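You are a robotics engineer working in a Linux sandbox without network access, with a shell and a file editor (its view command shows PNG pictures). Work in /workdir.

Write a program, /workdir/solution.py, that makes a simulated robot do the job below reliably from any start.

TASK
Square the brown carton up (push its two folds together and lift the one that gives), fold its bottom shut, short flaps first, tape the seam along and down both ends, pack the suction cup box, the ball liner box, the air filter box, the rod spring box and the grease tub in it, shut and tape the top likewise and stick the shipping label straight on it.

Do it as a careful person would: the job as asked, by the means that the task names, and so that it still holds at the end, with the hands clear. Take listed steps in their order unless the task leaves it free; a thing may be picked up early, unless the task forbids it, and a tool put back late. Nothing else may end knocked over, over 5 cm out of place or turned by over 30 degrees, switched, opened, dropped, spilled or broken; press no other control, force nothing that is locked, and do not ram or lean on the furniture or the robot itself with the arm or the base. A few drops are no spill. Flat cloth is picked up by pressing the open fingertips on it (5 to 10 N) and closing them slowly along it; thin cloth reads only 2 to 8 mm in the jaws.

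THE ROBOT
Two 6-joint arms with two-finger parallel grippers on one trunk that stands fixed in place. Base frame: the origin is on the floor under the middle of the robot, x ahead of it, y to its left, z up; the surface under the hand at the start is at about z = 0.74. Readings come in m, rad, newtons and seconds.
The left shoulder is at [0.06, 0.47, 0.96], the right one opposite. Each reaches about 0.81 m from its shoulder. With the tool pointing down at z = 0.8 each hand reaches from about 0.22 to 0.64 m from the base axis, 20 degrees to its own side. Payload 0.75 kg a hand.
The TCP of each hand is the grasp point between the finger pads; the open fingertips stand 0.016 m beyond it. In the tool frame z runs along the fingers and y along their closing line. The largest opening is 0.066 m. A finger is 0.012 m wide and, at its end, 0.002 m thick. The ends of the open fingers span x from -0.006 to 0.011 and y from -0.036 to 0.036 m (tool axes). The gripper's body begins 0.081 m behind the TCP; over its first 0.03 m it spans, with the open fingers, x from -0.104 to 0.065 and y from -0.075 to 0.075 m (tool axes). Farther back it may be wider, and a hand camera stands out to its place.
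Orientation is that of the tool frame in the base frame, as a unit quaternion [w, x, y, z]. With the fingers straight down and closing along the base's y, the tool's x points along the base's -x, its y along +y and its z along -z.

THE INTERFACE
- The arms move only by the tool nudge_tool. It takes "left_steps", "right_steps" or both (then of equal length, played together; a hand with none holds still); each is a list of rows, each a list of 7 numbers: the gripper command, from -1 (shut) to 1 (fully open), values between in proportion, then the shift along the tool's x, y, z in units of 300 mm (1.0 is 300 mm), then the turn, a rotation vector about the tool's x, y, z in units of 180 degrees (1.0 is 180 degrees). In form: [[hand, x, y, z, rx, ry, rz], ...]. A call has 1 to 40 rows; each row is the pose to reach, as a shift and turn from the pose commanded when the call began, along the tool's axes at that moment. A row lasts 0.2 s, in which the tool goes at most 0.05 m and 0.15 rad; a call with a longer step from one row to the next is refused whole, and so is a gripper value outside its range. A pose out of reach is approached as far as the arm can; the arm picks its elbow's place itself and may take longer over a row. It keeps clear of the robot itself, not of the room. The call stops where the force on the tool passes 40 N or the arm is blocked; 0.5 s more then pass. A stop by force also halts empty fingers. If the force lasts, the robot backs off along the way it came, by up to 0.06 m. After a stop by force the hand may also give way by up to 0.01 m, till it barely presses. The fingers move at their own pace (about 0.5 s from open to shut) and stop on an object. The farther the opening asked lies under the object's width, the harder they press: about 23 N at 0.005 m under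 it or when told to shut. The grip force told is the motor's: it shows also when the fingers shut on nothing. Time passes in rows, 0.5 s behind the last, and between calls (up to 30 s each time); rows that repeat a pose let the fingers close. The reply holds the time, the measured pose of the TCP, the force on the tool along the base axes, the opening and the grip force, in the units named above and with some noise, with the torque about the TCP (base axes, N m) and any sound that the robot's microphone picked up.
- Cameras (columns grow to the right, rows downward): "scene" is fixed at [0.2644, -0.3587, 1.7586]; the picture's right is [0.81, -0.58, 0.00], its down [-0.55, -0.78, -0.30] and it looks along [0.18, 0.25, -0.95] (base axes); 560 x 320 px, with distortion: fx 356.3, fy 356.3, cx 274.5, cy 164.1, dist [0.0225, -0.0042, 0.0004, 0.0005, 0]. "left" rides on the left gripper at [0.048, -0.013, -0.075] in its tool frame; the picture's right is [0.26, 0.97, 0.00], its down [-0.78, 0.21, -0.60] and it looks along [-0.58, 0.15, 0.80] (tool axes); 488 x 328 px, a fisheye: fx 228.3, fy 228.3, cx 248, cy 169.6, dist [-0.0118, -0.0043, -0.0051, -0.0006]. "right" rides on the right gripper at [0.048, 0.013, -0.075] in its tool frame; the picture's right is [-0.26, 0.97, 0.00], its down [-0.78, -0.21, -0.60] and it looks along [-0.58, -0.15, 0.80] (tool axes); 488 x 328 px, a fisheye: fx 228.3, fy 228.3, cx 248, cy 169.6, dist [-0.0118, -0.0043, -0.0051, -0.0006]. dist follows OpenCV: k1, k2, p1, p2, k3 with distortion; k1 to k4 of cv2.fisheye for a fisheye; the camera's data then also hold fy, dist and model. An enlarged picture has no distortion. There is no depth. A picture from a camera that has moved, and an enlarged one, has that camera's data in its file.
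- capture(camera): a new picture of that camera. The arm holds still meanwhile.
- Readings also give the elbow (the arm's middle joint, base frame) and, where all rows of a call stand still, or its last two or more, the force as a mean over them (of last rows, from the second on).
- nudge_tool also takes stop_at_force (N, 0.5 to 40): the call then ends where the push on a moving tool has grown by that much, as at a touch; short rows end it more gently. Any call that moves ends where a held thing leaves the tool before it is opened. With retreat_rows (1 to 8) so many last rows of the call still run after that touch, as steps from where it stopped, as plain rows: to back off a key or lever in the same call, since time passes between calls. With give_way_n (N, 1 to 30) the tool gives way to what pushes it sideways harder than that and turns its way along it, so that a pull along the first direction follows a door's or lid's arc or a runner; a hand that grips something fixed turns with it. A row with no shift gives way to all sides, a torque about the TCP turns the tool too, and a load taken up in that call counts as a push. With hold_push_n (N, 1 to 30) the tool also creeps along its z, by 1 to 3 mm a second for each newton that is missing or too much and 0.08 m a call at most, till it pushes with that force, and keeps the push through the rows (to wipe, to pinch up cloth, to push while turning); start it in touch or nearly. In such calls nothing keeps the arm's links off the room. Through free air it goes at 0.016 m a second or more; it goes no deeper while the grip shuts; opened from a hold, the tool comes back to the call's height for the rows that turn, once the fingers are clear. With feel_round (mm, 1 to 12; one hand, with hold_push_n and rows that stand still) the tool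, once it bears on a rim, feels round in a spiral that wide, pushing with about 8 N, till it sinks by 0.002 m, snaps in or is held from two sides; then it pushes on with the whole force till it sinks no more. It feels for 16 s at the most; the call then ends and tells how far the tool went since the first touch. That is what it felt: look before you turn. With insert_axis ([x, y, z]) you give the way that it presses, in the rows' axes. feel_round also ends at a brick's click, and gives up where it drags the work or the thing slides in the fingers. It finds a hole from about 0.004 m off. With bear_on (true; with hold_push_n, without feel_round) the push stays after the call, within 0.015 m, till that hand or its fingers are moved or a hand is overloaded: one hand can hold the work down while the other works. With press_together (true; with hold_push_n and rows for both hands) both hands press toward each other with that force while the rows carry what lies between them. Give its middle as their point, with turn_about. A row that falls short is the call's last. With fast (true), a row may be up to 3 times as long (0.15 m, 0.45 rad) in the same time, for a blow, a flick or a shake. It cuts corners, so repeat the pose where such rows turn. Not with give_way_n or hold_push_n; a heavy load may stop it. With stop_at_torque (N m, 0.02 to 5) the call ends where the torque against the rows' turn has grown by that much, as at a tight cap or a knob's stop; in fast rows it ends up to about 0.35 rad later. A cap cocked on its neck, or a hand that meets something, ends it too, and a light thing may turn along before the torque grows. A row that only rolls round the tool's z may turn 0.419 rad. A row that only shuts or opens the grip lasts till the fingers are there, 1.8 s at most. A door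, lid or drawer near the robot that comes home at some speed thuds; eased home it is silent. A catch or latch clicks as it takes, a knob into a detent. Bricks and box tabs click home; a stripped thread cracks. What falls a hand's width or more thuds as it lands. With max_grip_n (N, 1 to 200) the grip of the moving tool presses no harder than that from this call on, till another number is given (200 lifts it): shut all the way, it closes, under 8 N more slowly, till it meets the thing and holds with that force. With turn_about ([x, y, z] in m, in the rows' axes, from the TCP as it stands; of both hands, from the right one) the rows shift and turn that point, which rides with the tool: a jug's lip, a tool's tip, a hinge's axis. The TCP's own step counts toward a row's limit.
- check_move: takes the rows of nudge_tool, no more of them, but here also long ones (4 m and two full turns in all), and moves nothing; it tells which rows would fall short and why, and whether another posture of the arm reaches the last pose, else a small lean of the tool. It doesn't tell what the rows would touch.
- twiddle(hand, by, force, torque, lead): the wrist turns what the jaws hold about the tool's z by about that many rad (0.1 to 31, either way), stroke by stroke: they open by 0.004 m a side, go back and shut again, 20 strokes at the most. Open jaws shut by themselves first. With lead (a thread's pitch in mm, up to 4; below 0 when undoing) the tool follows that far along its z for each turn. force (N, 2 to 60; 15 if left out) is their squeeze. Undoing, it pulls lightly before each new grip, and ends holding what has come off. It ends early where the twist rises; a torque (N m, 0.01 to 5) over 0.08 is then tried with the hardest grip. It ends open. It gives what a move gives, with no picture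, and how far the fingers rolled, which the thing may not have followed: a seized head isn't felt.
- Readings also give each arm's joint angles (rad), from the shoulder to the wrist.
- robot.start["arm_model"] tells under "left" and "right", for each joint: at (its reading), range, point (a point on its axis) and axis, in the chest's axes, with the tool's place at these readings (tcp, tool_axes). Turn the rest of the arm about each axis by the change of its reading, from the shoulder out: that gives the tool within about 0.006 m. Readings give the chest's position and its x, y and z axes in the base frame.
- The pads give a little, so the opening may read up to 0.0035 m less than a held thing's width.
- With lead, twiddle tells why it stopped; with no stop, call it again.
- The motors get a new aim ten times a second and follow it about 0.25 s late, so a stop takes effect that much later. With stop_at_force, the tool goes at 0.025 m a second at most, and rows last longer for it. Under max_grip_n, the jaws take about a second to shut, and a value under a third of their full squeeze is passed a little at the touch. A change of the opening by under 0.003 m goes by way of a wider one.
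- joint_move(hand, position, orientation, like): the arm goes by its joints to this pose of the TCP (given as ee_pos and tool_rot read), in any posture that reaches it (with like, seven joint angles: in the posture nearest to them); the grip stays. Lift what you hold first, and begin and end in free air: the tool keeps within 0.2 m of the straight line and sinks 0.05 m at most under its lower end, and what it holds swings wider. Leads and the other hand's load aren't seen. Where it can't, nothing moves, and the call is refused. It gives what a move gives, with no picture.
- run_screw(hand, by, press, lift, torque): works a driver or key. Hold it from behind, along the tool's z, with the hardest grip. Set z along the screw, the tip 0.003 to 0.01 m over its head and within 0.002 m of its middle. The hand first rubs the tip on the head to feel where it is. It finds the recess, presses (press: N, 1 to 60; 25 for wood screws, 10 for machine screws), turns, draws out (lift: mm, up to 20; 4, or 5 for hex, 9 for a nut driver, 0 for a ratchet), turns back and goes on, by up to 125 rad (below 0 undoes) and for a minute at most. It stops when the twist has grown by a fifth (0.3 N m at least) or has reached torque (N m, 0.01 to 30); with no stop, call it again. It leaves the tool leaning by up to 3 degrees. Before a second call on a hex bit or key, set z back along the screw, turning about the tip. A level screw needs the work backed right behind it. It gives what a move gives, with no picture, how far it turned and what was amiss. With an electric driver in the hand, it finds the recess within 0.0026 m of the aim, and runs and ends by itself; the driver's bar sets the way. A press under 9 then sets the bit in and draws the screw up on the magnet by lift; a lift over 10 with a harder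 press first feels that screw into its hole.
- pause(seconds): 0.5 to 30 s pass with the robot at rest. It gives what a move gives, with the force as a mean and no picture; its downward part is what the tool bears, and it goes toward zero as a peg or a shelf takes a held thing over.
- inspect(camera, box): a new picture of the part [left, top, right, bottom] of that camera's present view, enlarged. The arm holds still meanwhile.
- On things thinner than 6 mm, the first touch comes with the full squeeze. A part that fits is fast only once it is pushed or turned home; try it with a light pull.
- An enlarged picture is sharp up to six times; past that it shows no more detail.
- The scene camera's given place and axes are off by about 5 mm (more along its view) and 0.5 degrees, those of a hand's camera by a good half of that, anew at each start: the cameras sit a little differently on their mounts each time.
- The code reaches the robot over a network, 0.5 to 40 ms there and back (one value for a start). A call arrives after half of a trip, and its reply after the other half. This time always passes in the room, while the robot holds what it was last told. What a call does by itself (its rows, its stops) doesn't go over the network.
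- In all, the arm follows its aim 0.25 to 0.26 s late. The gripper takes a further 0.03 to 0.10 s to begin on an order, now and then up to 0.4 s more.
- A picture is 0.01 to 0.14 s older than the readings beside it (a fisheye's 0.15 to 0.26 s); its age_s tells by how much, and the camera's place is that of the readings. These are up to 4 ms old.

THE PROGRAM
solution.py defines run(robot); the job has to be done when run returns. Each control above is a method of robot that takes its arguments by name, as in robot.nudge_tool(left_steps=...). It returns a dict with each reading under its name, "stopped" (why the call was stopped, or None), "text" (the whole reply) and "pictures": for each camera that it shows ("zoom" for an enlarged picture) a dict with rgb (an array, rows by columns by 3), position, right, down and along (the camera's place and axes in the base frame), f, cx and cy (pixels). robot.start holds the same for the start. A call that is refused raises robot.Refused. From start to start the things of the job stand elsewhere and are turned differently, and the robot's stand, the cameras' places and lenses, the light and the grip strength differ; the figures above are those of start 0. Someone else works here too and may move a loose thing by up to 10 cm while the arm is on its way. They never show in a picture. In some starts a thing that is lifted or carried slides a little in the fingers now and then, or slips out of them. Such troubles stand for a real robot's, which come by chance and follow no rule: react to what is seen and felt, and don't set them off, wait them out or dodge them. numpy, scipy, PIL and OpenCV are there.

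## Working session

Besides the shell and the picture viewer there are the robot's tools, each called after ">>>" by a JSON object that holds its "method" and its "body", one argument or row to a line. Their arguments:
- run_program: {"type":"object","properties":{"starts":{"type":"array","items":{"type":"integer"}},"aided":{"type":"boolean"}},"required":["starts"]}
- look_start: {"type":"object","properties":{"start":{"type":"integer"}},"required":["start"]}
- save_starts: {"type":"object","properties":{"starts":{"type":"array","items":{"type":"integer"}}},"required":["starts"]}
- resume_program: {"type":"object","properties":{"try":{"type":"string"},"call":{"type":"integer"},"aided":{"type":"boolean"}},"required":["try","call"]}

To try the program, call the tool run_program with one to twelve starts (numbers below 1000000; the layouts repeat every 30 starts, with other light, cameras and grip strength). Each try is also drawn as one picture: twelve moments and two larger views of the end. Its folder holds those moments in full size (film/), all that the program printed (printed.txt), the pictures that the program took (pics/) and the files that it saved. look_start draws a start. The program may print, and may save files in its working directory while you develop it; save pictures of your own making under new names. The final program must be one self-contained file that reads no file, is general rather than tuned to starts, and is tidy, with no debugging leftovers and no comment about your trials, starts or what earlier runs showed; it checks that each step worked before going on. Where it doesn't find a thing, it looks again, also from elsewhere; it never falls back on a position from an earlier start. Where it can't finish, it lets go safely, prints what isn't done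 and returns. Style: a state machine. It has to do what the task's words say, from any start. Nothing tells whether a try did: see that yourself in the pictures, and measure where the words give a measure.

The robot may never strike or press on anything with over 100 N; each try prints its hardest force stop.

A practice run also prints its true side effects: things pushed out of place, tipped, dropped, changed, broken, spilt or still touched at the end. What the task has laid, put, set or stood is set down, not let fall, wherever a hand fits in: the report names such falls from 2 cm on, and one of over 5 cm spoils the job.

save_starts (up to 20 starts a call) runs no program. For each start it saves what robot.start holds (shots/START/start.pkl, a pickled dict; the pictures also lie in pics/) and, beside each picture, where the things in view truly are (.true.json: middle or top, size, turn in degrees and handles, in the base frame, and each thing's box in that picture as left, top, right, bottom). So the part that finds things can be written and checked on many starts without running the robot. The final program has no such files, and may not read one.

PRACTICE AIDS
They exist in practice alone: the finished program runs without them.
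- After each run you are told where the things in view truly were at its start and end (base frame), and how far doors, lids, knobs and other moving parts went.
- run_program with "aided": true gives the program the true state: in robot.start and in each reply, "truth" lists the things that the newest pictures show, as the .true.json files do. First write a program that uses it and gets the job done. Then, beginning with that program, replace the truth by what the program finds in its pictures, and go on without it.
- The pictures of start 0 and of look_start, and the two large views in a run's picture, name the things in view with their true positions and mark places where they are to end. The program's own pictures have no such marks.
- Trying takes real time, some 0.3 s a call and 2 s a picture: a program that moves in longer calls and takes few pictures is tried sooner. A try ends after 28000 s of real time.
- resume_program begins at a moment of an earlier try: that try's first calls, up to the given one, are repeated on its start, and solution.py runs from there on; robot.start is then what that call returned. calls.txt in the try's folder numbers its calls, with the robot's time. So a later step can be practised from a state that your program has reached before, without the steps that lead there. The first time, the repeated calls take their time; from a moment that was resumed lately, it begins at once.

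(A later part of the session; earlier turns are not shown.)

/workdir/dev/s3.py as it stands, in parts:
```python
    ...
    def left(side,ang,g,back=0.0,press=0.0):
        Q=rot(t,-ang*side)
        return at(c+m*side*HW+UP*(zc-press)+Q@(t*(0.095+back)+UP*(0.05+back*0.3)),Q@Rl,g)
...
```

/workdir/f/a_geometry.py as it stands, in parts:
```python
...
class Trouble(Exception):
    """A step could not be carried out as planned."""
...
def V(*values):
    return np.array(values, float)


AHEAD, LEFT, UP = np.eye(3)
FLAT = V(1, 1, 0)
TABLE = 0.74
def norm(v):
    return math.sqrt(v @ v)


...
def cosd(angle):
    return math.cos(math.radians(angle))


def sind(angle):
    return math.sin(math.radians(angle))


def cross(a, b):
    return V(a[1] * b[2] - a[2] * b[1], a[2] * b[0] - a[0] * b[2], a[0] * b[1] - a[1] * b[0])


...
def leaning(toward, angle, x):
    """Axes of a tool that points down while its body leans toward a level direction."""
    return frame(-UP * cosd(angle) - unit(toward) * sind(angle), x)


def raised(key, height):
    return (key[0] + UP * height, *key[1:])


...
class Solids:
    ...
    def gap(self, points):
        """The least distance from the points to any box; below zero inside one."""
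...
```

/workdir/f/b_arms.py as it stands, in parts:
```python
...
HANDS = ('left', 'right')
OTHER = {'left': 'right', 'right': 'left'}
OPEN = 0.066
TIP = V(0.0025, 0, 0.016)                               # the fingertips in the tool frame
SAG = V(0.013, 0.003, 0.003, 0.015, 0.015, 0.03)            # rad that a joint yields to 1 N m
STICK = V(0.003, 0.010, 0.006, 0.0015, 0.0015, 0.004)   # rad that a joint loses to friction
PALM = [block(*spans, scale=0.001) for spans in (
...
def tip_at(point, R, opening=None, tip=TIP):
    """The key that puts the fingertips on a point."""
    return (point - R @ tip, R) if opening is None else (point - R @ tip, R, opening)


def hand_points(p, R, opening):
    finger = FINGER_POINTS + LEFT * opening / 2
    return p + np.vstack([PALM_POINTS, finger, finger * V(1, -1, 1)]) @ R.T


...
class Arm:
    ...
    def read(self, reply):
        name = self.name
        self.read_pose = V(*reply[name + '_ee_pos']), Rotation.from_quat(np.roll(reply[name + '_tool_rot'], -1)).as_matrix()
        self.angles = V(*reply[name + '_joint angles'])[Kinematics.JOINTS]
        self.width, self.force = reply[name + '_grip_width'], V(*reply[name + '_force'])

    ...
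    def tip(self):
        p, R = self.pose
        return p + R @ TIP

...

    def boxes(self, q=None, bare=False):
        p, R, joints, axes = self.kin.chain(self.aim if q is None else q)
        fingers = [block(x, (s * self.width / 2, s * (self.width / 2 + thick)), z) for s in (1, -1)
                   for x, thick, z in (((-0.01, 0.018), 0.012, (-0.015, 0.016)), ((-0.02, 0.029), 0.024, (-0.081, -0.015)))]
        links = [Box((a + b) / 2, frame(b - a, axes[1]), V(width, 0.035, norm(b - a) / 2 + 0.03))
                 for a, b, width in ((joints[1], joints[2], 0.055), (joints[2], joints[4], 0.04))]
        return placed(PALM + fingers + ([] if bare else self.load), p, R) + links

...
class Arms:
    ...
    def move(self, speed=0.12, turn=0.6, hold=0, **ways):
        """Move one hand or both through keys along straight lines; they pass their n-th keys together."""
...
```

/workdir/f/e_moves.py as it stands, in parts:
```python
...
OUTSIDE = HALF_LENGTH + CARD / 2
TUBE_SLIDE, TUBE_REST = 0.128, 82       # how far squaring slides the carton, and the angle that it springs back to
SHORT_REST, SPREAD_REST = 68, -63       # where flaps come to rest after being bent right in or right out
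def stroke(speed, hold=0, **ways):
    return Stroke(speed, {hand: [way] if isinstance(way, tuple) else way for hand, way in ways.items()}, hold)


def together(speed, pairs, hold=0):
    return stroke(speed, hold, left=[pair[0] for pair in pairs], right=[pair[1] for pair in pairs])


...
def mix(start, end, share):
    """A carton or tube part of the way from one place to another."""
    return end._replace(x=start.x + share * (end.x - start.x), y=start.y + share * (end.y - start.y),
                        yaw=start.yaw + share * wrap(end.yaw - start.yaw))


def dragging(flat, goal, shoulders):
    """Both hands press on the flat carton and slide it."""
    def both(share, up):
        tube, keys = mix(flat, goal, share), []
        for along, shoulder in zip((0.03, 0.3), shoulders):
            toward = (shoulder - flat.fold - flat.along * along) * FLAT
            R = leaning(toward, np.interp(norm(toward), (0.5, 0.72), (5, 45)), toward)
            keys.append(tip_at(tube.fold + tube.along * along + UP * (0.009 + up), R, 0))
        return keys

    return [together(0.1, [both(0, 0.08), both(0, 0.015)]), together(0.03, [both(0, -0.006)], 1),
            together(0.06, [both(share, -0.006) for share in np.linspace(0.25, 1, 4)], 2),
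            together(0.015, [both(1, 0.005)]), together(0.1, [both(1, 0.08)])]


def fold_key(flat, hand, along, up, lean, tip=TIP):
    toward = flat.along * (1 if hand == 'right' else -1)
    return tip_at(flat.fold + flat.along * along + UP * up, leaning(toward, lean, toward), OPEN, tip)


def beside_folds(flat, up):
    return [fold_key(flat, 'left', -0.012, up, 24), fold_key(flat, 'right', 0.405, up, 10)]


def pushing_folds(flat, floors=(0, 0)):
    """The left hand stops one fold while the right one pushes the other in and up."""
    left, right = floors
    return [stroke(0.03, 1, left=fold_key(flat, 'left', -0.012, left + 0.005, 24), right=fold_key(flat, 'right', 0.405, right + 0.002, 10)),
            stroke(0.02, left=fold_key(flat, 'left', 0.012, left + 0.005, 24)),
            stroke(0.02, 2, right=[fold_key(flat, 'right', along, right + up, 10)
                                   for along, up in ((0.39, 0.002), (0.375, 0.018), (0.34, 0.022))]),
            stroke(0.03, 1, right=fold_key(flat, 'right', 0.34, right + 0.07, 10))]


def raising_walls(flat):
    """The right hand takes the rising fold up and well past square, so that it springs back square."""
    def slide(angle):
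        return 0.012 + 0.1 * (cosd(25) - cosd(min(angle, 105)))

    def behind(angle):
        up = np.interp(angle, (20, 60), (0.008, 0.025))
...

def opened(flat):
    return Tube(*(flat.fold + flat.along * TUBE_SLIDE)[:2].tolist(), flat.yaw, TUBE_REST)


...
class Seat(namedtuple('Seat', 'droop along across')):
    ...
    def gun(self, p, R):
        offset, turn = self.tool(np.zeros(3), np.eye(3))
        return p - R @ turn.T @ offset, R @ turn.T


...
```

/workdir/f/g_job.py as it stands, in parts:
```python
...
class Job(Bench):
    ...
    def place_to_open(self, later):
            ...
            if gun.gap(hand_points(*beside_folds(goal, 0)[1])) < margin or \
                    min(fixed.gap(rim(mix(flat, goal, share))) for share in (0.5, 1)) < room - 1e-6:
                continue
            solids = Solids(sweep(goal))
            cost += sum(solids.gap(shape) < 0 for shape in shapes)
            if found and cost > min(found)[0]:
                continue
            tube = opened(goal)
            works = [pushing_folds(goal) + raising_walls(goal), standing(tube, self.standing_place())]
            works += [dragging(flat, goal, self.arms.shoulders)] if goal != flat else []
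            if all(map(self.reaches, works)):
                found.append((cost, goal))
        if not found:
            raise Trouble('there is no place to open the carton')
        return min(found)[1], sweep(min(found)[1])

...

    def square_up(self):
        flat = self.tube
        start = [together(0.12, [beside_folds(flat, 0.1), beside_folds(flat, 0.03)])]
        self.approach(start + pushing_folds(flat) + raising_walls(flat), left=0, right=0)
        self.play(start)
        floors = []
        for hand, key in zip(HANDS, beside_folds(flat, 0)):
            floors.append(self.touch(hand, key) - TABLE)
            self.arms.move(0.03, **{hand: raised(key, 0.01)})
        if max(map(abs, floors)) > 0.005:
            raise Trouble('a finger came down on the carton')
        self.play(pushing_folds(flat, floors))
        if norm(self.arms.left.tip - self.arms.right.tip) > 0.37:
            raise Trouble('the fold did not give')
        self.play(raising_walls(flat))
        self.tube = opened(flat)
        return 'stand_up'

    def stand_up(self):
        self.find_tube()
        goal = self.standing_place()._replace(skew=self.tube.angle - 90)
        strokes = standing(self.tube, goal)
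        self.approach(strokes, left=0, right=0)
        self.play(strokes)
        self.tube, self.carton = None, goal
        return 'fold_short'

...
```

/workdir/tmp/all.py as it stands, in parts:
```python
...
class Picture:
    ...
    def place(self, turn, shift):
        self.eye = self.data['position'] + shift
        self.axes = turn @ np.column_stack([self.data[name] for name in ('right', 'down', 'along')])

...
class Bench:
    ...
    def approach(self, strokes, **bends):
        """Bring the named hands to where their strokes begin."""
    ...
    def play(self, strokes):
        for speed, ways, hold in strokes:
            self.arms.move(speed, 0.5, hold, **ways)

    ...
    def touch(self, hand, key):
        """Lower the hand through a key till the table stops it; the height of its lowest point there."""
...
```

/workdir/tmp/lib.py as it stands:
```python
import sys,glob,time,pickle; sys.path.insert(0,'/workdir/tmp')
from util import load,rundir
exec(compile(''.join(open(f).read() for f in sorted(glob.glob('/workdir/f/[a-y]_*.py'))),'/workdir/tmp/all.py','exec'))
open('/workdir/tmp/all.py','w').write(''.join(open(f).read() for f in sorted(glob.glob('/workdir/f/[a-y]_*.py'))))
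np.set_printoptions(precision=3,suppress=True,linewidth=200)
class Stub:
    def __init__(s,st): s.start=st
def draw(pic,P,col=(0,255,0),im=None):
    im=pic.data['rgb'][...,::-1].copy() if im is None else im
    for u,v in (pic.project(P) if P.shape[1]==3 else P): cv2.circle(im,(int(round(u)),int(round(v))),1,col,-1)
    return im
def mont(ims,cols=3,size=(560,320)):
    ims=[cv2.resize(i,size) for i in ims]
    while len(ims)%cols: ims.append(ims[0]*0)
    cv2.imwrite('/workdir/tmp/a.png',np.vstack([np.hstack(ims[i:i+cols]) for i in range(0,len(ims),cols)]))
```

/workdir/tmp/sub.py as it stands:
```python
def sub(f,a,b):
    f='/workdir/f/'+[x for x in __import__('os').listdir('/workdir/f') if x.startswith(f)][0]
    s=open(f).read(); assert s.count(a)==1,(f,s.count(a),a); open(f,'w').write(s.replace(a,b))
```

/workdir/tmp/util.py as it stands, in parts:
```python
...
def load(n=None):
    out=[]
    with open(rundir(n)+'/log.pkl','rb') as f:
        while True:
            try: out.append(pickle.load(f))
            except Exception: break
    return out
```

```bash
cd /workdir; grep -E "^  X" runs/066_start9/out.txt | cut -c1-150; ls dev
```

```text
  X 12 26 8 0 zL -1.1 zR 2.2 d 397.0 F 12 13 (-8 -5 1) (1 -3 2) lw2 lb0 bw178 lt0 fb0 bt0 ft0 bb0
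  X 12 26 8 0.03 zL -1.2 zR 30.8 d 396.2 F 12 10 (-6 -3 1) (-1 -2 1) lw2 lb0 lt0 bw178 fb0 bt0 ft0 bb0
  X 12 26 12 0.03 zL -1.1 zR 31.2 d 395.8 F 19 15 (-6 -3 1) (-1 -2 1) lw2 lb0 lt0 bw178 fb0 bt0 ft0 bb0
  X 12 26 16 0.03 zL -1.0 zR 31.3 d 395.8 F 18 19 (-6 -3 1) (-1 -2 1) lw2 lb0 lt0 bw178 fb0 bt0 ft0 bb0
  X 12 26 20 0.03 zL -0.7 zR 31.4 d 395.3 F 23 22 (-6 -4 1) (-1 -2 1) lw2 lb0 lt0 bw178 fb0 bt0 ft0 bb0
  X 12 26 25 0.03 zL -0.5 zR 32.3 d 395.1 F 25 27 (-6 -4 1) (-1 -2 2) lw2 lb0 lt0 bw178 fb0 bt0 ft0 bb0
  X 24 26 8 0 zL 0.4 zR 2.2 d 396.4 F 9 14 (-5 -6 2) (0 -4 2) lw2 lb0 bw178 lt0 bt0 fb0 ft0
  X 24 26 8 0.03 zL 0.3 zR 30.8 d 395.4 F 10 12 (-5 -5 2) (-0 -4 1) lw2 lb0 bw178 lt0 bt0 fb0 ft0
  X 24 26 12 0.03 zL 0.4 zR 30.9 d 394.9 F 12 17 (-5 -5 2) (-0 -3 1) lw2 lb0 bw178 lt0 bt0 fb0 ft0
  X 24 26 16 0.03 zL 0.5 zR 31.2 d 394.7 F 18 21 (-5 -5 2) (-0 -3 1) lw2 lb0 bw178 lt0 bt0 fb0 ft0
  X 24 26 20 0.03 zL 0.6 zR 31.6 d 394.4 F 21 27 (-5 -6 3) (-0 -3 2) lw2 lb0 bw178 lt0 bt0 fb0 ft0
  X 24 26 25 0.03 zL 0.7 zR 32.4 d 394.0 F 21 30 (-5 -6 3) (-0 -3 2) lw2 lb0 bw178 lt0 bt0 fb0 ft0
  X 12 12 8 0 zL -0.9 zR 0.6 d 399.1 F 13 16 (-5 -5 1) (-1 -5 1) lw2 lb0 bw178 lt0 bt0 fb0 ft0 bb0
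  X 12 12 8 0.03 zL -0.8 zR 29.7 d 398.1 F 14 12 (-4 -3 1) (-0 -4 -0) lw2 lb0 bw178 lt0 bt0 fb0 ft0 bb0
  X 12 12 12 0.03 zL -0.8 zR 30.7 d 397.7 F 12 17 (-3 -3 1) (1 -3 1) lw2 lb0 bw178 lt0 bt0 fb0 ft0 bb0
  X 12 12 16 0.03 zL -0.7 zR 31.2 d 395.4 F 16 18 (-3 -3 1) (1 -1 1) lw13 lb0 bw167 lt0 bt0 fb0 ft0 bb0
  X 12 12 20 0.03 zL -0.6 zR 31.3 d 395.3 F 24 23 (-3 -3 1) (1 -1 1) lw13 lb0 bw167 lt0 bt0 fb0 ft0 bb0
  X 12 12 25 0.03 zL -0.6 zR 31.8 d 394.8 F 24 28 (-3 -3 1) (1 -1 2) lw13 lb0 bw167 lt0 bt0 fb0 ft0 bb0
b.sh
base.py
c1.py
dbg.py
e1.py
e10.py
e11.py
e12.py
e13.py
e14.py
e15.py
e16.py
e17.py
e18.py
e19.py
e2.py
e20.py
e21.py
e3.py
e4.py
e5.py
e6.py
e7.py
e8.py
e9.py
gunx.py
mk.sh
motion.py
r.sh
rec.py
run.sh
s1.py
s2.py
s3.py
s4.py
s5.py
s6.py
x1.py
```

```bash
cd /workdir/tmp; cat > ed1.py <<'EOF'
from sub import sub
import re
s=open('/workdir/f/e_moves.py').read()
a=s.index('def dragging('); b=s.index('def opened(flat)')
new='''def dragging(flat, goal, shoulders):
    """Both hands press on the flat carton and slide it."""
    def both(share, up, press=0, pull=0):
        tube, keys = mix(flat, goal, share), []
        for along, shoulder in zip((0.03, 0.3), shoulders):
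            start, end, now = (place.fold + place.along * along for place in (flat, goal, tube))
            toward = (shoulder - start) * FLAT
            R = leaning(toward, np.interp(norm(toward), (0.5, 0.72), (5, 45)), toward)
            keys.append((*tip_at(now + UP * (0.009 + up), R, 0), pull * (end - start) / max(norm(end - start), 0.015) - press * UP))
        return keys

    return [together(0.1, [both(0, 0.08), both(0, 0.015)]), together(0.03, [both(0, -0.001), both(0, -0.001, 7)], 1),
            together(0.06, [both(share, -0.001, 7, 4) for share in np.linspace(0.25, 1, 4)], 2),
            together(0.02, [both(1, 0), both(1, 0.008)]), together(0.1, [both(1, 0.08)])]


def fold_key(flat, hand, along, up, lean=None, push=0, press=0, tip=TIP):
    """An open hand beside a fold of the flat carton, pushing toward the other fold and pressing down."""
    toward = flat.along * (1 if hand == 'right' else -1)
    if lean is None:
        lean = 10 if hand == 'right' else np.interp(norm((flat.fold - LEFT_SHOULDER) * FLAT), (0.57, 0.64), (12, 24))
    return (*tip_at(flat.fold + flat.along * along + UP * up, leaning(toward, lean, toward), OPEN, tip), -push * toward - press * UP)


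def beside_folds(flat, up):
    return [fold_key(flat, 'left', -0.016, up), fold_key(flat, 'right', 0.409, up)]


def squeezing(flat, floors, push, lift):
    """The left hand stops its fold on the table while the right one pushes the other in and lifts it."""
    return [fold_key(flat, 'left', -0.003, floors[0] - 0.002, push=push, press=5),
            fold_key(flat, 'right', 0.396 - 0.15 * lift, floors[1] + lift, push=push)]


def raising_walls(flat, floors=(0, 0)):
    """The right hand takes the rising fold up and well past square, so that it springs back square."""
    def slide(angle):
        return TUBE_SLIDE * (cosd(45) - cosd(np.clip(angle, 45, 105))) / (cosd(45) - cosd(105))

    def behind(angle, push):
        if angle <= 45:
            return squeezing(flat, floors, push, 0)[0]
        up = np.interp(angle, (50, 70, 90), (0.009, 0.018, 0.025))
        return fold_key(flat, 'left', slide(angle) + (up - 0.007) * cosd(angle) / sind(angle), up,
                        np.interp(angle, (50, 70, 105), (24, 33, 58)), push)

    def corner(angle, overlap, press, push=0):
        return fold_key(flat, 'right', slide(angle) - overlap + 0.232 + 0.16 * cosd(angle), 0.004 + 0.16 * sind(angle) - press,
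                        np.interp(angle, (30, 60, 100), (10, 0, -32)), push, tip=V(-0.005, 0, 0))

    def both(angle):
        push = np.interp(angle, (30, 60, 105), (13, 7, 3))
        return behind(angle, push), corner(angle, 0.003, np.interp(angle, (80, 105), (0, 0.006)), push)

    p, R, *_ = behind(105, 0)
    return [together(0.04, [both(angle) for angle in (32, 45, 52, 60, 70, 80, 90, 100, 105)], 1),
            stroke(0.06, left=[(p - flat.along * back + UP * up, R) for back, up in ((0.03, 0.015), (0.07, 0.04), (0.14, 0.08))],
                   right=[corner(angle, 0.008, 0.007) for angle in (112, 118, 122)]),
            stroke(0.03, 2, right=[corner(angle, 0.004, 0.007) for angle in (130, 138)]),
            stroke(0.04, right=[corner(angle, 0, -0.002) for angle in range(130, 79, -10)]),
            stroke(0.08, right=corner(80, -0.02, -0.052))]


'''
open('/workdir/f/e_moves.py','w').write(s[:a]+new+s[b:])
sub('e_','TUBE_SLIDE, TUBE_REST = 0.128, 82 ','TUBE_SLIDE, TUBE_REST = 0.122, 82 ')
sub('b_',"OPEN = 0.066\n","OPEN = 0.066\nLEFT_SHOULDER = V(0.06, 0.47, 0.96)\nWAIST_TORQUE = 9.6\n")
sub('b_','''    def boxes(self, q=None, bare=False):''','''    def strength(self, point, direction):
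        """How hard the waist can push there in a level direction."""
        return WAIST_TORQUE / max(0.3, abs(cross(point - self.kin.shoulder, direction)[2]))

    def boxes(self, q=None, bare=False):''')
s=open('/workdir/f/g_job.py').read()
a=s.index('    def square_up(self):'); b=s.index('    def stand_up(self):')
new='''    def strength(self, flat):
        return min(self.arms[hand].strength(key[0], flat.along) for hand, key in zip(HANDS, beside_folds(flat, 0)))

    def square_up(self):
        flat, arms = self.tube, self.arms
        start = [together(0.12, [beside_folds(flat, 0.1), beside_folds(flat, 0.03)])]
        self.approach(start + [together(0, [squeezing(flat, (0, 0), 0, 0)])] + raising_walls(flat), left=0, right=0)
        self.play(start)
        floors = []
        for hand, key in zip(HANDS, beside_folds(flat, 0)):
            self.touch(hand, key)
            floors.append(arms[hand].tip[2] - TABLE)
            arms.move(0.03, **{hand: raised(key, floors[-1] + 0.001)})
        if max(map(abs, floors)) > 0.006:
            raise Trouble('a finger came down on the carton')
        self.play([stroke(0.02, left=fold_key(flat, 'left', -0.016, floors[0] - 0.002, press=5)),
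                   together(0.02, [squeezing(flat, floors, 8, 0)], 1), together(0.03, [squeezing(flat, floors, 8, 0.045)], 1)])
        span = norm(arms.left.tip - arms.right.tip)
        for push in np.linspace(10, min(self.strength(flat), 25), 4)[1:]:
            self.play([together(0.02, [squeezing(flat, floors, push, 0.045)], 3)])
            if norm(arms.left.tip - arms.right.tip) < min(span - 0.003, 0.393):
                break
        else:
            if span > 0.393:
                self.play([together(0.03, [squeezing(flat, floors, 7, 0.045), squeezing(flat, floors, 7, 0.004), beside_folds(flat, 0.005)])])
                raise Trouble('the fold did not give')
        self.play(raising_walls(flat, floors))
        self.tube = opened(flat)
        return 'stand_up'

'''
open('/workdir/f/g_job.py','w').write(s[:a]+new+s[b:])
sub('g_','''            if gun.gap(hand_points(*beside_folds(goal, 0)[1])) < margin or \\
''','''            if self.strength(goal) < 18.5 + 100 * margin or gun.gap(hand_points(*beside_folds(goal, 0)[1][:3])) < margin or \\
''')
sub('g_',"works = [pushing_folds(goal) + raising_walls(goal), standing","works = [[together(0, [beside_folds(goal, 0)])] + raising_walls(goal), standing")
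EOF
python3 ed1.py; cat fake.py | head -80; cat ../dev/r.sh
```

```text
"""kinematic dry run with a perfect robot and perfect eyes: python3 tmp/fake.py START.."""
import sys,os
os.environ['OMP_NUM_THREADS']=os.environ['OPENBLAS_NUM_THREADS']='1'
from lib import *
import traceback
cv2.setNumThreads(1)
LAY=pickle.load(open('/workdir/tmp/LAY.pkl','rb'))
VERB=os.environ.get('V')
class Fake:
    class Refused(Exception): pass
    def __init__(s,n):
        s.start=pickle.load(open(f'/workdir/shots/{n}/start.pkl','rb')); s.r=dict(s.start,stopped=None,text='heard: rip, rip'); s.a={h:Arm(h,s.start) for h in HANDS}; s.t=0; s.worst={}
    def set(s,h,p,R,like=None):
        a=s.a[h]; a.told=(p,R); q=a.kin.nearest(p,R,a.angles if like is None else like)
        if q is None: s.note('unreach',h,-0.001); return
        q=q+SAG*a.kin.torques(q,s.job.arms[h].push); a.angles=q; p,R=a.kin.pose(q); p=p.copy(); p[2]+=max(0,0.74-(p+R@TIP)[2])
        s.r=dict(s.r); s.r[h+'_ee_pos']=p.tolist(); s.r[h+'_tool_rot']=np.roll(Rotation.from_matrix(R).as_quat(),1).tolist(); s.r[h+'_joint angles']=np.insert(q,2,0).tolist()
    def note(s,what,h,g):
        k=(s.job.state+('T' if s.job.turned else ''),what,h[0]); s.worst[k]=min(s.worst.get(k,1),g)
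    def watch(s,h):
        J=s.job; arm=J.arms[h]; q=s.a[h].angles; P=arm.points(q,max(arm.opening,0.05) if J.state in("pack","make_room") else None); o=OTHER[h]
        for nm,B in (('room',[b for b in J.room if b is not J.room[1]]),('arm',J.arms[o].boxes(s.a[o].angles)),('goods',list(J.goods.values())),('gun',placed(GUN_BOXES,*J.gun) if J.gun and J.state not in('take_gun','tape') else []),('feeder',placed([FEEDER],*J.label[:2]) if J.label else [])):
            if B and (g:=Solids(B).gap(P))<0.004 and not(nm=='goods' and J.state in('pack','make_room') and g>-0.008): s.note(nm,h,g)
        if arm.load and P[:,2].min()<TABLE+0.002 and J.state=='tape' and arm.goal[0][1]>-0.35: s.note('table',h,P[:,2].min()-TABLE)
        if abs(q[4])<0.12: s.note('singular',h,abs(q[4])/100)
    def joint_move(s,hand,position,orientation,like):
        s.set(hand,np.array(position),Rotation.from_quat(np.roll(orientation,-1)).as_matrix(),np.delete(like,2)); s.t+=2; return s.r
    def nudge_tool(s,**k):
        told={h:s.a[h].told for h in HANDS}; n=max(len(v) for v in k.values()); s.t+=0.2*n+0.5
        for h,rows in k.items():
            d=np.diff(np.vstack([np.zeros(7),rows]),axis=0)
            if np.linalg.norm(d[:,1:4],axis=1).max()*0.3>0.05 or np.linalg.norm(d[:,4:],axis=1).max()*np.pi>0.15: s.note("longrow",h,0); print("LONG",s.job.state,h,len(rows),(np.linalg.norm(d[:,1:4],axis=1)*300).round(),(np.linalg.norm(d[:,4:],axis=1)*np.pi).round(2))
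        for i in range(n):
            for h in HANDS:
                if h+'_steps' in k:
                    r=np.array(k[h+'_steps'][i]); p0,R0=told[h]; s.set(h,p0+R0@r[1:4]*0.3,R0@rmat(r[4:]*np.pi)); s.r[h+'_grip_width']=(r[0]+1)/2*OPEN
                    if i%3==2 or i==n-1: s.watch(h)
        return s.r
    def inspect(s,**k): s.t+=0.5; return {'pictures':{'zoom':s.start['pictures']['scene']}}
class Dry(Job):
    TRIES=1
    def shown(s,*a,**k): return s.view
    def seek(s,name,fit,boxes,free=HANDS,allowed=0.03):
        s.look(outline_of(boxes),0.03,free,allowed)
        if name=='flat carton': return s.tube or Tube(*s.L['flat'])
        if name=='opened carton': return s.tube
        if name=='carton': return s.carton
        if name=='tape gun': return s.gun or s.L['gun']
        if name=='label': x,y,w=s.L['label']; return Box(V(x,y,LABEL_Z),rotz(w),LABEL_HALF)
        g=[g for g in GOODS if g.name==name][0]; return s.goods.get(g) or good_box(g,*s.L['goods'][name])
    def learn(s,*a): return 0
    def has_moved(s,*a): return False
    def check_held(s,*a): pass
    def check_gun(s): pass
    def let_go(s): pass
    def shift(s,good,hand,grasp,goal):
        s.log.append(f'{good.tint}:{hand[0]}{grasp.lean}/{grasp.roll}'); super().shift(good,hand,grasp,goal)
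    def slide_flat(s):
        if s.flat_goal!=s.tube: s.log.append(f'slide{np.round((s.flat_goal.middle-s.tube.middle)[:2]*100).astype(int)}{s.flat_goal.yaw-s.tube.yaw:.0f}')
        return super().slide_flat()
STATES=['survey','show_fingers','touch_table','make_room','slide_flat','square_up','stand_up','fold_short','fold_long','take_gun','tape','turn_over','spread','pack','gather','take_label','lay_label']
def timed(name,f):
    def g(s):
        s.state=name; t=time.time()
        try: return f(s)
        finally: s.cpu[name]=s.cpu.get(name,0)+time.time()-t
    return g
for nm in STATES:
    if hasattr(Dry,nm): setattr(Dry,nm,timed(nm,getattr(Dry,nm)))
import lib
lib.fit_good=lambda *a:None
lib.fit_seat=lambda *a:DROOPED
def dry(n,state='survey'):
    L=LAY[n]; room=[Box(*b) for b in (LAY[4] if n in (12,14) else L)['room']]; left={7:0.28}.get(n,L['left'])
    if n==7: room[:4]=[Box(*b) for b in LAY[6]['room'][:4]]
    lib.fit_room=lambda p:(L['near'],left,room)
    F=Fake(n); J=Dry(F); J.L=L; J.log=[]; J.cpu={}; F.job=J; J.state='x'
    print(f'--- {n}',end=' ',flush=True)
    try: J.run(state)
    except Exception: traceback.print_exc()
#!/bin/bash
cd /workdir; dev/run.sh dev/s1.py dev/s2.py dev/s3.py dev/s4.py dev/gunx.py dev/s5.py dev/s6.py "$@"
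```

```bash
cd /workdir/tmp; cat > ed2.py <<'EOF'
from sub import sub
sub('g_','''                   together(0.02, [squeezing(flat, floors, 8, 0)], 1), together(0.03, [squeezing(flat, floors, 8, 0.045)], 1)])
        span = norm(arms.left.tip - arms.right.tip)
''','''                   together(0.02, [squeezing(flat, floors, 8, 0)], 2)])
        span = norm(arms.left.tip - arms.right.tip)
        self.play([together(0.03, [squeezing(flat, floors, 9, 0.045)])])
''')
sub('g_','''            if norm(arms.left.tip - arms.right.tip) < min(span - 0.003, 0.393):
                break
        else:
            if span > 0.393:
                self.play([together(0.03, [squeezing(flat, floors, 7, 0.045), squeezing(flat, floors, 7, 0.004), beside_folds(flat, 0.005)])])
                raise Trouble('the fold did not give')
''','''            if norm(arms.left.tip - arms.right.tip) < span - 0.004:
                break
        else:
            self.play([together(0.03, [squeezing(flat, floors, 7, 0.045), squeezing(flat, floors, 7, 0.004), beside_folds(flat, 0.005)])])
            raise Trouble('the fold did not give')
''')
EOF
python3 ed2.py; (timeout 280 python3 fake.py 9 0 19 29 > f1.txt 2>&1 &  timeout 280 python3 fake.py 3 5 7 18 > f2.txt 2>&1; wait); cat f1.txt f2.txt | cut -c1-400
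```

```text
--- 9 The carton is packed, taped and labelled.
   t 1057 slide[-6 -2]0 teal:l0/0 green:l0/0 blue:l15/0 red:l0/0 yellow:l0/0 | cpu {'show_fingers': 3, 'tape': 4, 'pack': 11} 30
    fold_longT.room.l=0 tapeT.room.r=-2
--- 0 The carton is packed, taped and labelled.
   t 1049 blue:l-15/0 slide[-3  0]-10 teal:l0/0 green:l0/0 blue:l0/0 red:l0/0 yellow:l0/0 | cpu {'tape': 5, 'pack': 10} 30
    fold_longT.room.l=0 tapeT.room.r=-2
--- 19 pack: there is no free way for the left hand
Not done: the job stopped at "pack" on the carton's top.
   t 648 slide[-4  0]0 teal:l0/0 green:l0/0 blue:l0/0 red:l30/0 | cpu {'pack': 8} 21
--- 29 take_label: the work is out of the left hand's reach
Not done: the job stopped at "take_label" on the carton's top.
   t 953 slide[-8  0]0 green:l0/0 blue:l0/0 red:l0/0 yellow:l0/0 | cpu {'tape': 4, 'pack': 11} 28
    square_up.goods.l=-1 fold_longT.room.l=0 tapeT.room.r=-2
--- 3 The carton is packed, taped and labelled.
   t 1054 blue:r-42/0 red:l0/0 yellow:r-30/0 slide[0 2]-15 green:l0/0 red:l15/0 | cpu {'make_room': 5, 'tape': 4, 'pack': 9} 30
    square_up.goods.l=2 fold_longT.room.l=0 tapeT.room.r=-2
--- 5 The carton is packed, taped and labelled.
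   t 1049 teal:l0/0 yellow:r-30/0 teal:l0/0 green:l0/0 blue:l-42/0 red:l0/0 | cpu {'make_room': 7, 'tape': 5, 'pack': 10} 34
    fold_longT.room.l=0 tapeT.room.r=-2
--- 7 The carton is packed, taped and labelled.
   t 1110 blue:r-52/0 yellow:l0/0 slide[0 0]-5 teal:l15/0 green:l0/0 red:l0/0 yellow:l0/0 | cpu {'show_fingers': 3, 'make_room': 8, 'tape': 5, 'pack': 10} 35
    fold_longT.room.l=0 tapeT.room.r=-2
--- 18 The carton is packed, taped and labelled.
   t 1057 slide[-2  2]0 teal:l0/0 green:l0/0 blue:l0/0 red:l0/0 yellow:l0/0 | cpu {'show_fingers': 3, 'tape': 5, 'pack': 10} 30
    fold_longT.room.l=0 tapeT.room.r=-2
```

```bash
cd /workdir/tmp; cat util.py; ls ../runs/066_start9 ../runs/066_start9/pics | head -60; python3 - <<'EOF'
from util import *
import glob
L=load(glob.glob('/workdir/runs/061*')[0])
for name,k,r in L[:6]:
    print(name, list(r.keys()), r.get('pictures',{}).keys() if r.get('pictures') is not None else None, len(r.get('truth') or []))
EOF
```

```text
import sys,pickle,glob,os
sys.path.insert(0,'/workdir/dev'); sys.path.insert(0,'/workdir/tmp')
def rundir(n=None):
    if n is None: return sorted(glob.glob('/workdir/runs/*'),key=lambda d:(int(os.path.basename(d).split('_')[0]),d))[-1]
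    return glob.glob(f'/workdir/runs/{int(n):03d}_*')[0] if str(n).isdigit() else n
def load(n=None):
    out=[]
    with open(rundir(n)+'/log.pkl','rb') as f:
        while True:
            try: out.append(pickle.load(f))
            except Exception: break
    return out
../runs/066_start9:
calls.txt
ck_0.bin
ck_69.bin
ck_7.bin
ck_73.bin
ck_80.bin
ck_85.bin
ck_92.bin
ck_97.bin
film
film.png
log.pkl
out.txt
pics
printed.txt
solution.py

../runs/066_start9/pics:
000_left.json
000_left.png
000_right.json
000_right.png
000_scene.json
000_scene.png
003_zoom.json
003_zoom.png
004_zoom.json
004_zoom.png
005_zoom.json
005_zoom.png
006_zoom.json
006_zoom.png
007_zoom.json
007_zoom.png
012_zoom.json
012_zoom.png
015_zoom.json
015_zoom.png
019_zoom.json
019_zoom.png
022_zoom.json
022_zoom.png
027_zoom.json
027_zoom.png
033_zoom.json
033_zoom.png
036_zoom.json
036_zoom.png
041_zoom.json
041_zoom.png
047_zoom.json
047_zoom.png
052_zoom.json
052_zoom.png
055_zoom.json
055_zoom.png
060_zoom.json
060_zoom.png
064_zoom.json
start ['stopped', 'text', 'clock', 'left_ee_pos', 'left_tool_rot', 'left_force', 'left_torque', 'left_grip_width', 'left_grasp_force', 'left_joint angles', 'left_elbow', 'right_ee_pos', 'right_tool_rot', 'right_force', 'right_torque', 'right_grip_width', 'right_grasp_force', 'right_joint angles', 'right_elbow', 'chest position', 'chest axes', 'taken', 'truth', 'pictures', 'arm_model'] dict_keys(['left']) 16
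joint_move ['stopped', 'text', 'clock', 'left_ee_pos', 'left_tool_rot', 'left_force', 'left_torque', 'left_grip_width', 'left_grasp_force', 'left_joint angles', 'left_elbow', 'right_ee_pos', 'right_tool_rot', 'right_force', 'right_torque', 'right_grip_width', 'right_grasp_force', 'right_joint angles', 'right_elbow', 'chest position', 'chest axes', 'truth', 'pictures'] dict_keys([]) 16
joint_move ['stopped', 'text', 'clock', 'left_ee_pos', 'left_tool_rot', 'left_force', 'left_torque', 'left_grip_width', 'left_grasp_force', 'left_joint angles', 'left_elbow', 'right_ee_pos', 'right_tool_rot', 'right_force', 'right_torque', 'right_grip_width', 'right_grasp_force', 'right_joint angles', 'right_elbow', 'chest position', 'chest axes', 'truth', 'pictures'] dict_keys([]) 16
joint_move ['stopped', 'text', 'clock', 'left_ee_pos', 'left_tool_rot', 'left_force', 'left_torque', 'left_grip_width', 'left_grasp_force', 'left_joint angles', 'left_elbow', 'right_ee_pos', 'right_tool_rot', 'right_force', 'right_torque', 'right_grip_width', 'right_grasp_force', 'right_joint angles', 'right_elbow', 'chest position', 'chest axes', 'truth', 'pictures'] dict_keys([]) 16
nudge_tool ['stopped', 'text', 'clock', 'left_ee_pos', 'left_tool_rot', 'left_force', 'left_torque', 'left_grip_width', 'left_grasp_force', 'left_joint angles', 'left_elbow', 'right_ee_pos', 'right_tool_rot', 'right_force', 'right_torque', 'right_grip_width', 'right_grasp_force', 'right_joint angles', 'right_elbow', "left joints allow a turn about the tool's z of", 'chest position', 'chest axes', 'truth', 'pictures'] dict_keys([]) 15
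nudge_tool ['stopped', 'text', 'clock', 'left_ee_pos', 'left_tool_rot', 'left_force', 'left_torque', 'left_grip_width', 'left_grasp_force', 'left_joint angles', 'left_elbow', 'right_ee_pos', 'right_tool_rot', 'right_force', 'right_torque', 'right_grip_width', 'right_grasp_force', 'right_joint angles', 'right_elbow', "left joints allow a turn about the tool's z of", 'chest position', 'chest axes', 'truth', 'pictures'] dict_keys([]) 16
```

```bash
cd /workdir/tmp; python3 - <<'EOF'
from util import *
import glob
L=load(glob.glob('/workdir/runs/057*')[0])
for name,k,r in L[:26]:
    T={t['name']:t for t in r.get('truth') or []}
    print(name, len(T), ' '.join(f"{n[13:].split()[0][0]}{n[13:].split()[1][0]}{t['now']:.0f}" for n,t in T.items() if 'now' in t and n.startswith('brown')), T.get('brown carton inside',{}).get('top'))
for t in L[20][2]['truth']: print(str(t)[:330])
EOF
```

```text
start 16 lt64 lw92 ft-16 bt0 lb90 bw88 fb90 bb90 [0.415, -0.119, 0.748]
nudge_tool 14 bt0 rt63 bw88 lt64 [0.415, -0.119, 0.748]
joint_move 16 bt0 rt63 lt64 bw88 ft-16 rw92 lw92 bb90 [0.415, -0.119, 0.748]
nudge_tool 16 bt0 bw88 rt63 lt64 bb90 ft-16 rw92 lw92 [0.415, -0.119, 0.748]
nudge_tool 16 bt0 bw88 rt63 lt64 bb90 ft-16 rw92 lw92 [0.415, -0.119, 0.748]
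nudge_tool 16 bt-0 bw88 rt63 lt64 bb90 ft-16 rw92 lw92 [0.409, -0.112, 0.749]
nudge_tool 16 bt-0 bw88 rt63 lt64 bb90 ft-16 rw92 lw92 [0.41, -0.112, 0.748]
nudge_tool 16 bt-0 rt63 lt64 bw88 ft-16 rw92 lw92 bb90 [0.41, -0.112, 0.748]
joint_move 14 bt-0 bw88 rt63 ft-16 [0.41, -0.112, 0.748]
inspect 14 bt-0 bw88 rt63 ft-16 [0.41, -0.112, 0.748]
joint_move 16 ft-16 bt-0 lt64 rt63 bw88 lw92 rw92 fb90 [0.41, -0.112, 0.748]
joint_move 16 ft-16 bt-0 lt64 rt63 bw88 lw92 rw92 fb90 [0.41, -0.112, 0.748]
joint_move 16 ft-16 bt-0 lt64 rt63 lw92 bw88 rw92 fb90 [0.41, -0.112, 0.748]
nudge_tool 16 lt64 ft-16 bt-0 rt63 bw88 lw92 fb90 bb90 [0.41, -0.112, 0.748]
nudge_tool 16 lt94 ft-16 rt96 fb90 lw92 bt-0 bw88 lb90 [0.413, -0.113, 0.748]
nudge_tool 16 lt94 ft-18 rt97 fb90 lw92 bt-0 bw88 lb90 [0.413, -0.112, 0.748]
nudge_tool 16 ft50 lt94 lw92 rt97 fb90 bt-0 bw88 lb90 [0.413, -0.112, 0.748]
inspect 16 ft50 lt94 lw92 rt97 fb90 bt-0 bw88 lb90 [0.413, -0.112, 0.748]
nudge_tool 16 ft51 lt86 bt-1 rt89 lw92 bw88 fb90 bb90 [0.419, -0.11, 0.749]
nudge_tool 16 lt86 ft53 lw92 rt89 bt-5 lb90 rw92 bw88 [0.422, -0.106, 0.748]
inspect 16 lt86 ft53 lw92 rt89 bt-5 lb90 rw92 bw88 [0.422, -0.106, 0.748]
nudge_tool 16 lt88 lw92 ft76 lb90 rt89 bt-5 bw88 fb90 [0.421, -0.105, 0.748]
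inspect 16 lt88 lw92 ft76 lb90 rt89 bt-5 bw88 fb90 [0.421, -0.105, 0.748]
nudge_tool 16 lt88 ft76 rt89 lw92 bt-5 lb90 rw92 bw88 [0.421, -0.105, 0.748]
nudge_tool 16 lt89 ft78 rt89 lw92 bt-5 lb90 rw92 bw88 [0.421, -0.105, 0.748]
inspect 16 lt89 ft78 rt89 lw92 bt-5 lb90 rw92 bw88 [0.421, -0.105, 0.748]
{'name': 'brown carton', 'centre': [0.466, -0.037, 0.793], 'size': [0.23, 0.101, 0.004], 'yaw': -33.0, 'tilt': 90, 'foot_top_z': [0.742, 0.843]}
{'name': 'suction cup box', 'centre': [0.484, -0.15, 0.767], 'size': [0.055, 0.055, 0.04], 'yaw': 57.0, 'tilt': 0, 'foot_top_z': [0.747, 0.788]}
{'name': 'brown carton inside', 'top': [0.422, -0.106, 0.748], 'size': [0.218, 0.148], 'yaw': -33.0}
{'name': 'ball liner box', 'centre': [0.387, -0.048, 0.762], 'size': [0.04, 0.06, 0.03], 'yaw': -123.0, 'tilt': 0, 'foot_top_z': [0.747, 0.778]}
{'name': 'air filter box', 'centre': [0.282, 0.107, 0.76], 'size': [0.042, 0.062, 0.04], 'yaw': -30.0, 'tilt': 0, 'foot_top_z': [0.74, 0.78]}
{'name': 'rod spring box', 'centre': [0.345, -0.093, 0.761], 'size': [0.04, 0.062, 0.028], 'yaw': 57.0, 'tilt': 0, 'foot_top_z': [0.747, 0.775]}
{'name': 'grease tub', 'centre': [0.442, -0.087, 0.763], 'size': [0.051, 0.051, 0.038], 'yaw': -97.0, 'tilt': 0, 'foot_top_z': [0.743, 0.782]}
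{'name': 'shipping label', 'centre': [0.59, 0.14, 0.815], 'size': [0.076, 0.114, 0.0], 'yaw': -90.0, 'tilt': 0, 'foot_top_z': [0.814, 0.816]}
{'name': 'brown carton left top flap', 'centre': [0.355, -0.065, 0.842], 'handles': [[0.381, -0.083, 0.845]], 'moves': 'turns', 'axis': [0.57, 0.82, 0.0], 'pivot': [0.321, -0.042, 0.839], 'now': 85.9, 'shut_open': [90.0, 0.0]}
{'name': 'brown carton front top flap', 'centre': [0.449, -0.065, 0.868], 'handles': [[0.435, -0.087, 0.887]], 'moves': 'turns', 'axis': [0.84, -0.54, 0.0], 'pivot': [0.466, -0.038, 0.843], 'now': 52.8, 'shut_open': [90.0, 0.0]}
{'name': 'brown carton left wall', 'centre': [0.321, -0.041, 0.793], 'moves': 'turns', 'axis': [0.0, 0.0, -1.0], 'pivot': [0.277, -0.108, 0.792], 'now': 91.9, 'shut_open': [90.0, 0.0]}
{'name': 'brown carton right top flap', 'centre': [0.484, -0.145, 0.84], 'handles': [[0.458, -0.127, 0.841]], 'moves': 'turns', 'axis': [-0.57, -0.82, 0.0], 'pivot': [0.518, -0.168, 0.839], 'now': 88.8, 'shut_open': [90.0, 0.0]}
{'name': 'brown carton back top flap', 'centre': [0.371, -0.175, 0.884], 'handles': [[0.369, -0.178, 0.916]], 'moves': 'turns', 'axis': [-0.84, 0.54, 0.0], 'pivot': [0.373, -0.172, 0.843], 'now': -5.0, 'shut_open': [90.0, 0.0]}
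{'name': 'brown carton left bottom flap', 'centre': [0.355, -0.065, 0.746], 'handles': [[0.367, -0.104, 0.745]], 'moves': 'turns', 'axis': [-0.57, -0.82, 0.0], 'pivot': [0.321, -0.041, 0.746], 'now': 89.7, 'shut_open': [90.0, 0.0]}
{'name': 'brown carton right wall', 'centre': [0.518, -0.168, 0.793], 'moves': 'turns', 'axis': [0.0, 0.0, -1.0], 'pivot': [0.562, -0.101, 0.793], 'now': 91.9, 'shut_open': [90.0, 0.0]}
{'name': 'brown carton back wall', 'centre': [0.373, -0.172, 0.792], 'moves': 'turns', 'axis': [0.0, 0.0, -1.0], 'pivot': [0.471, -0.233, 0.792], 'now': 88.1, 'shut_open': [90.0, 0.0]}
```

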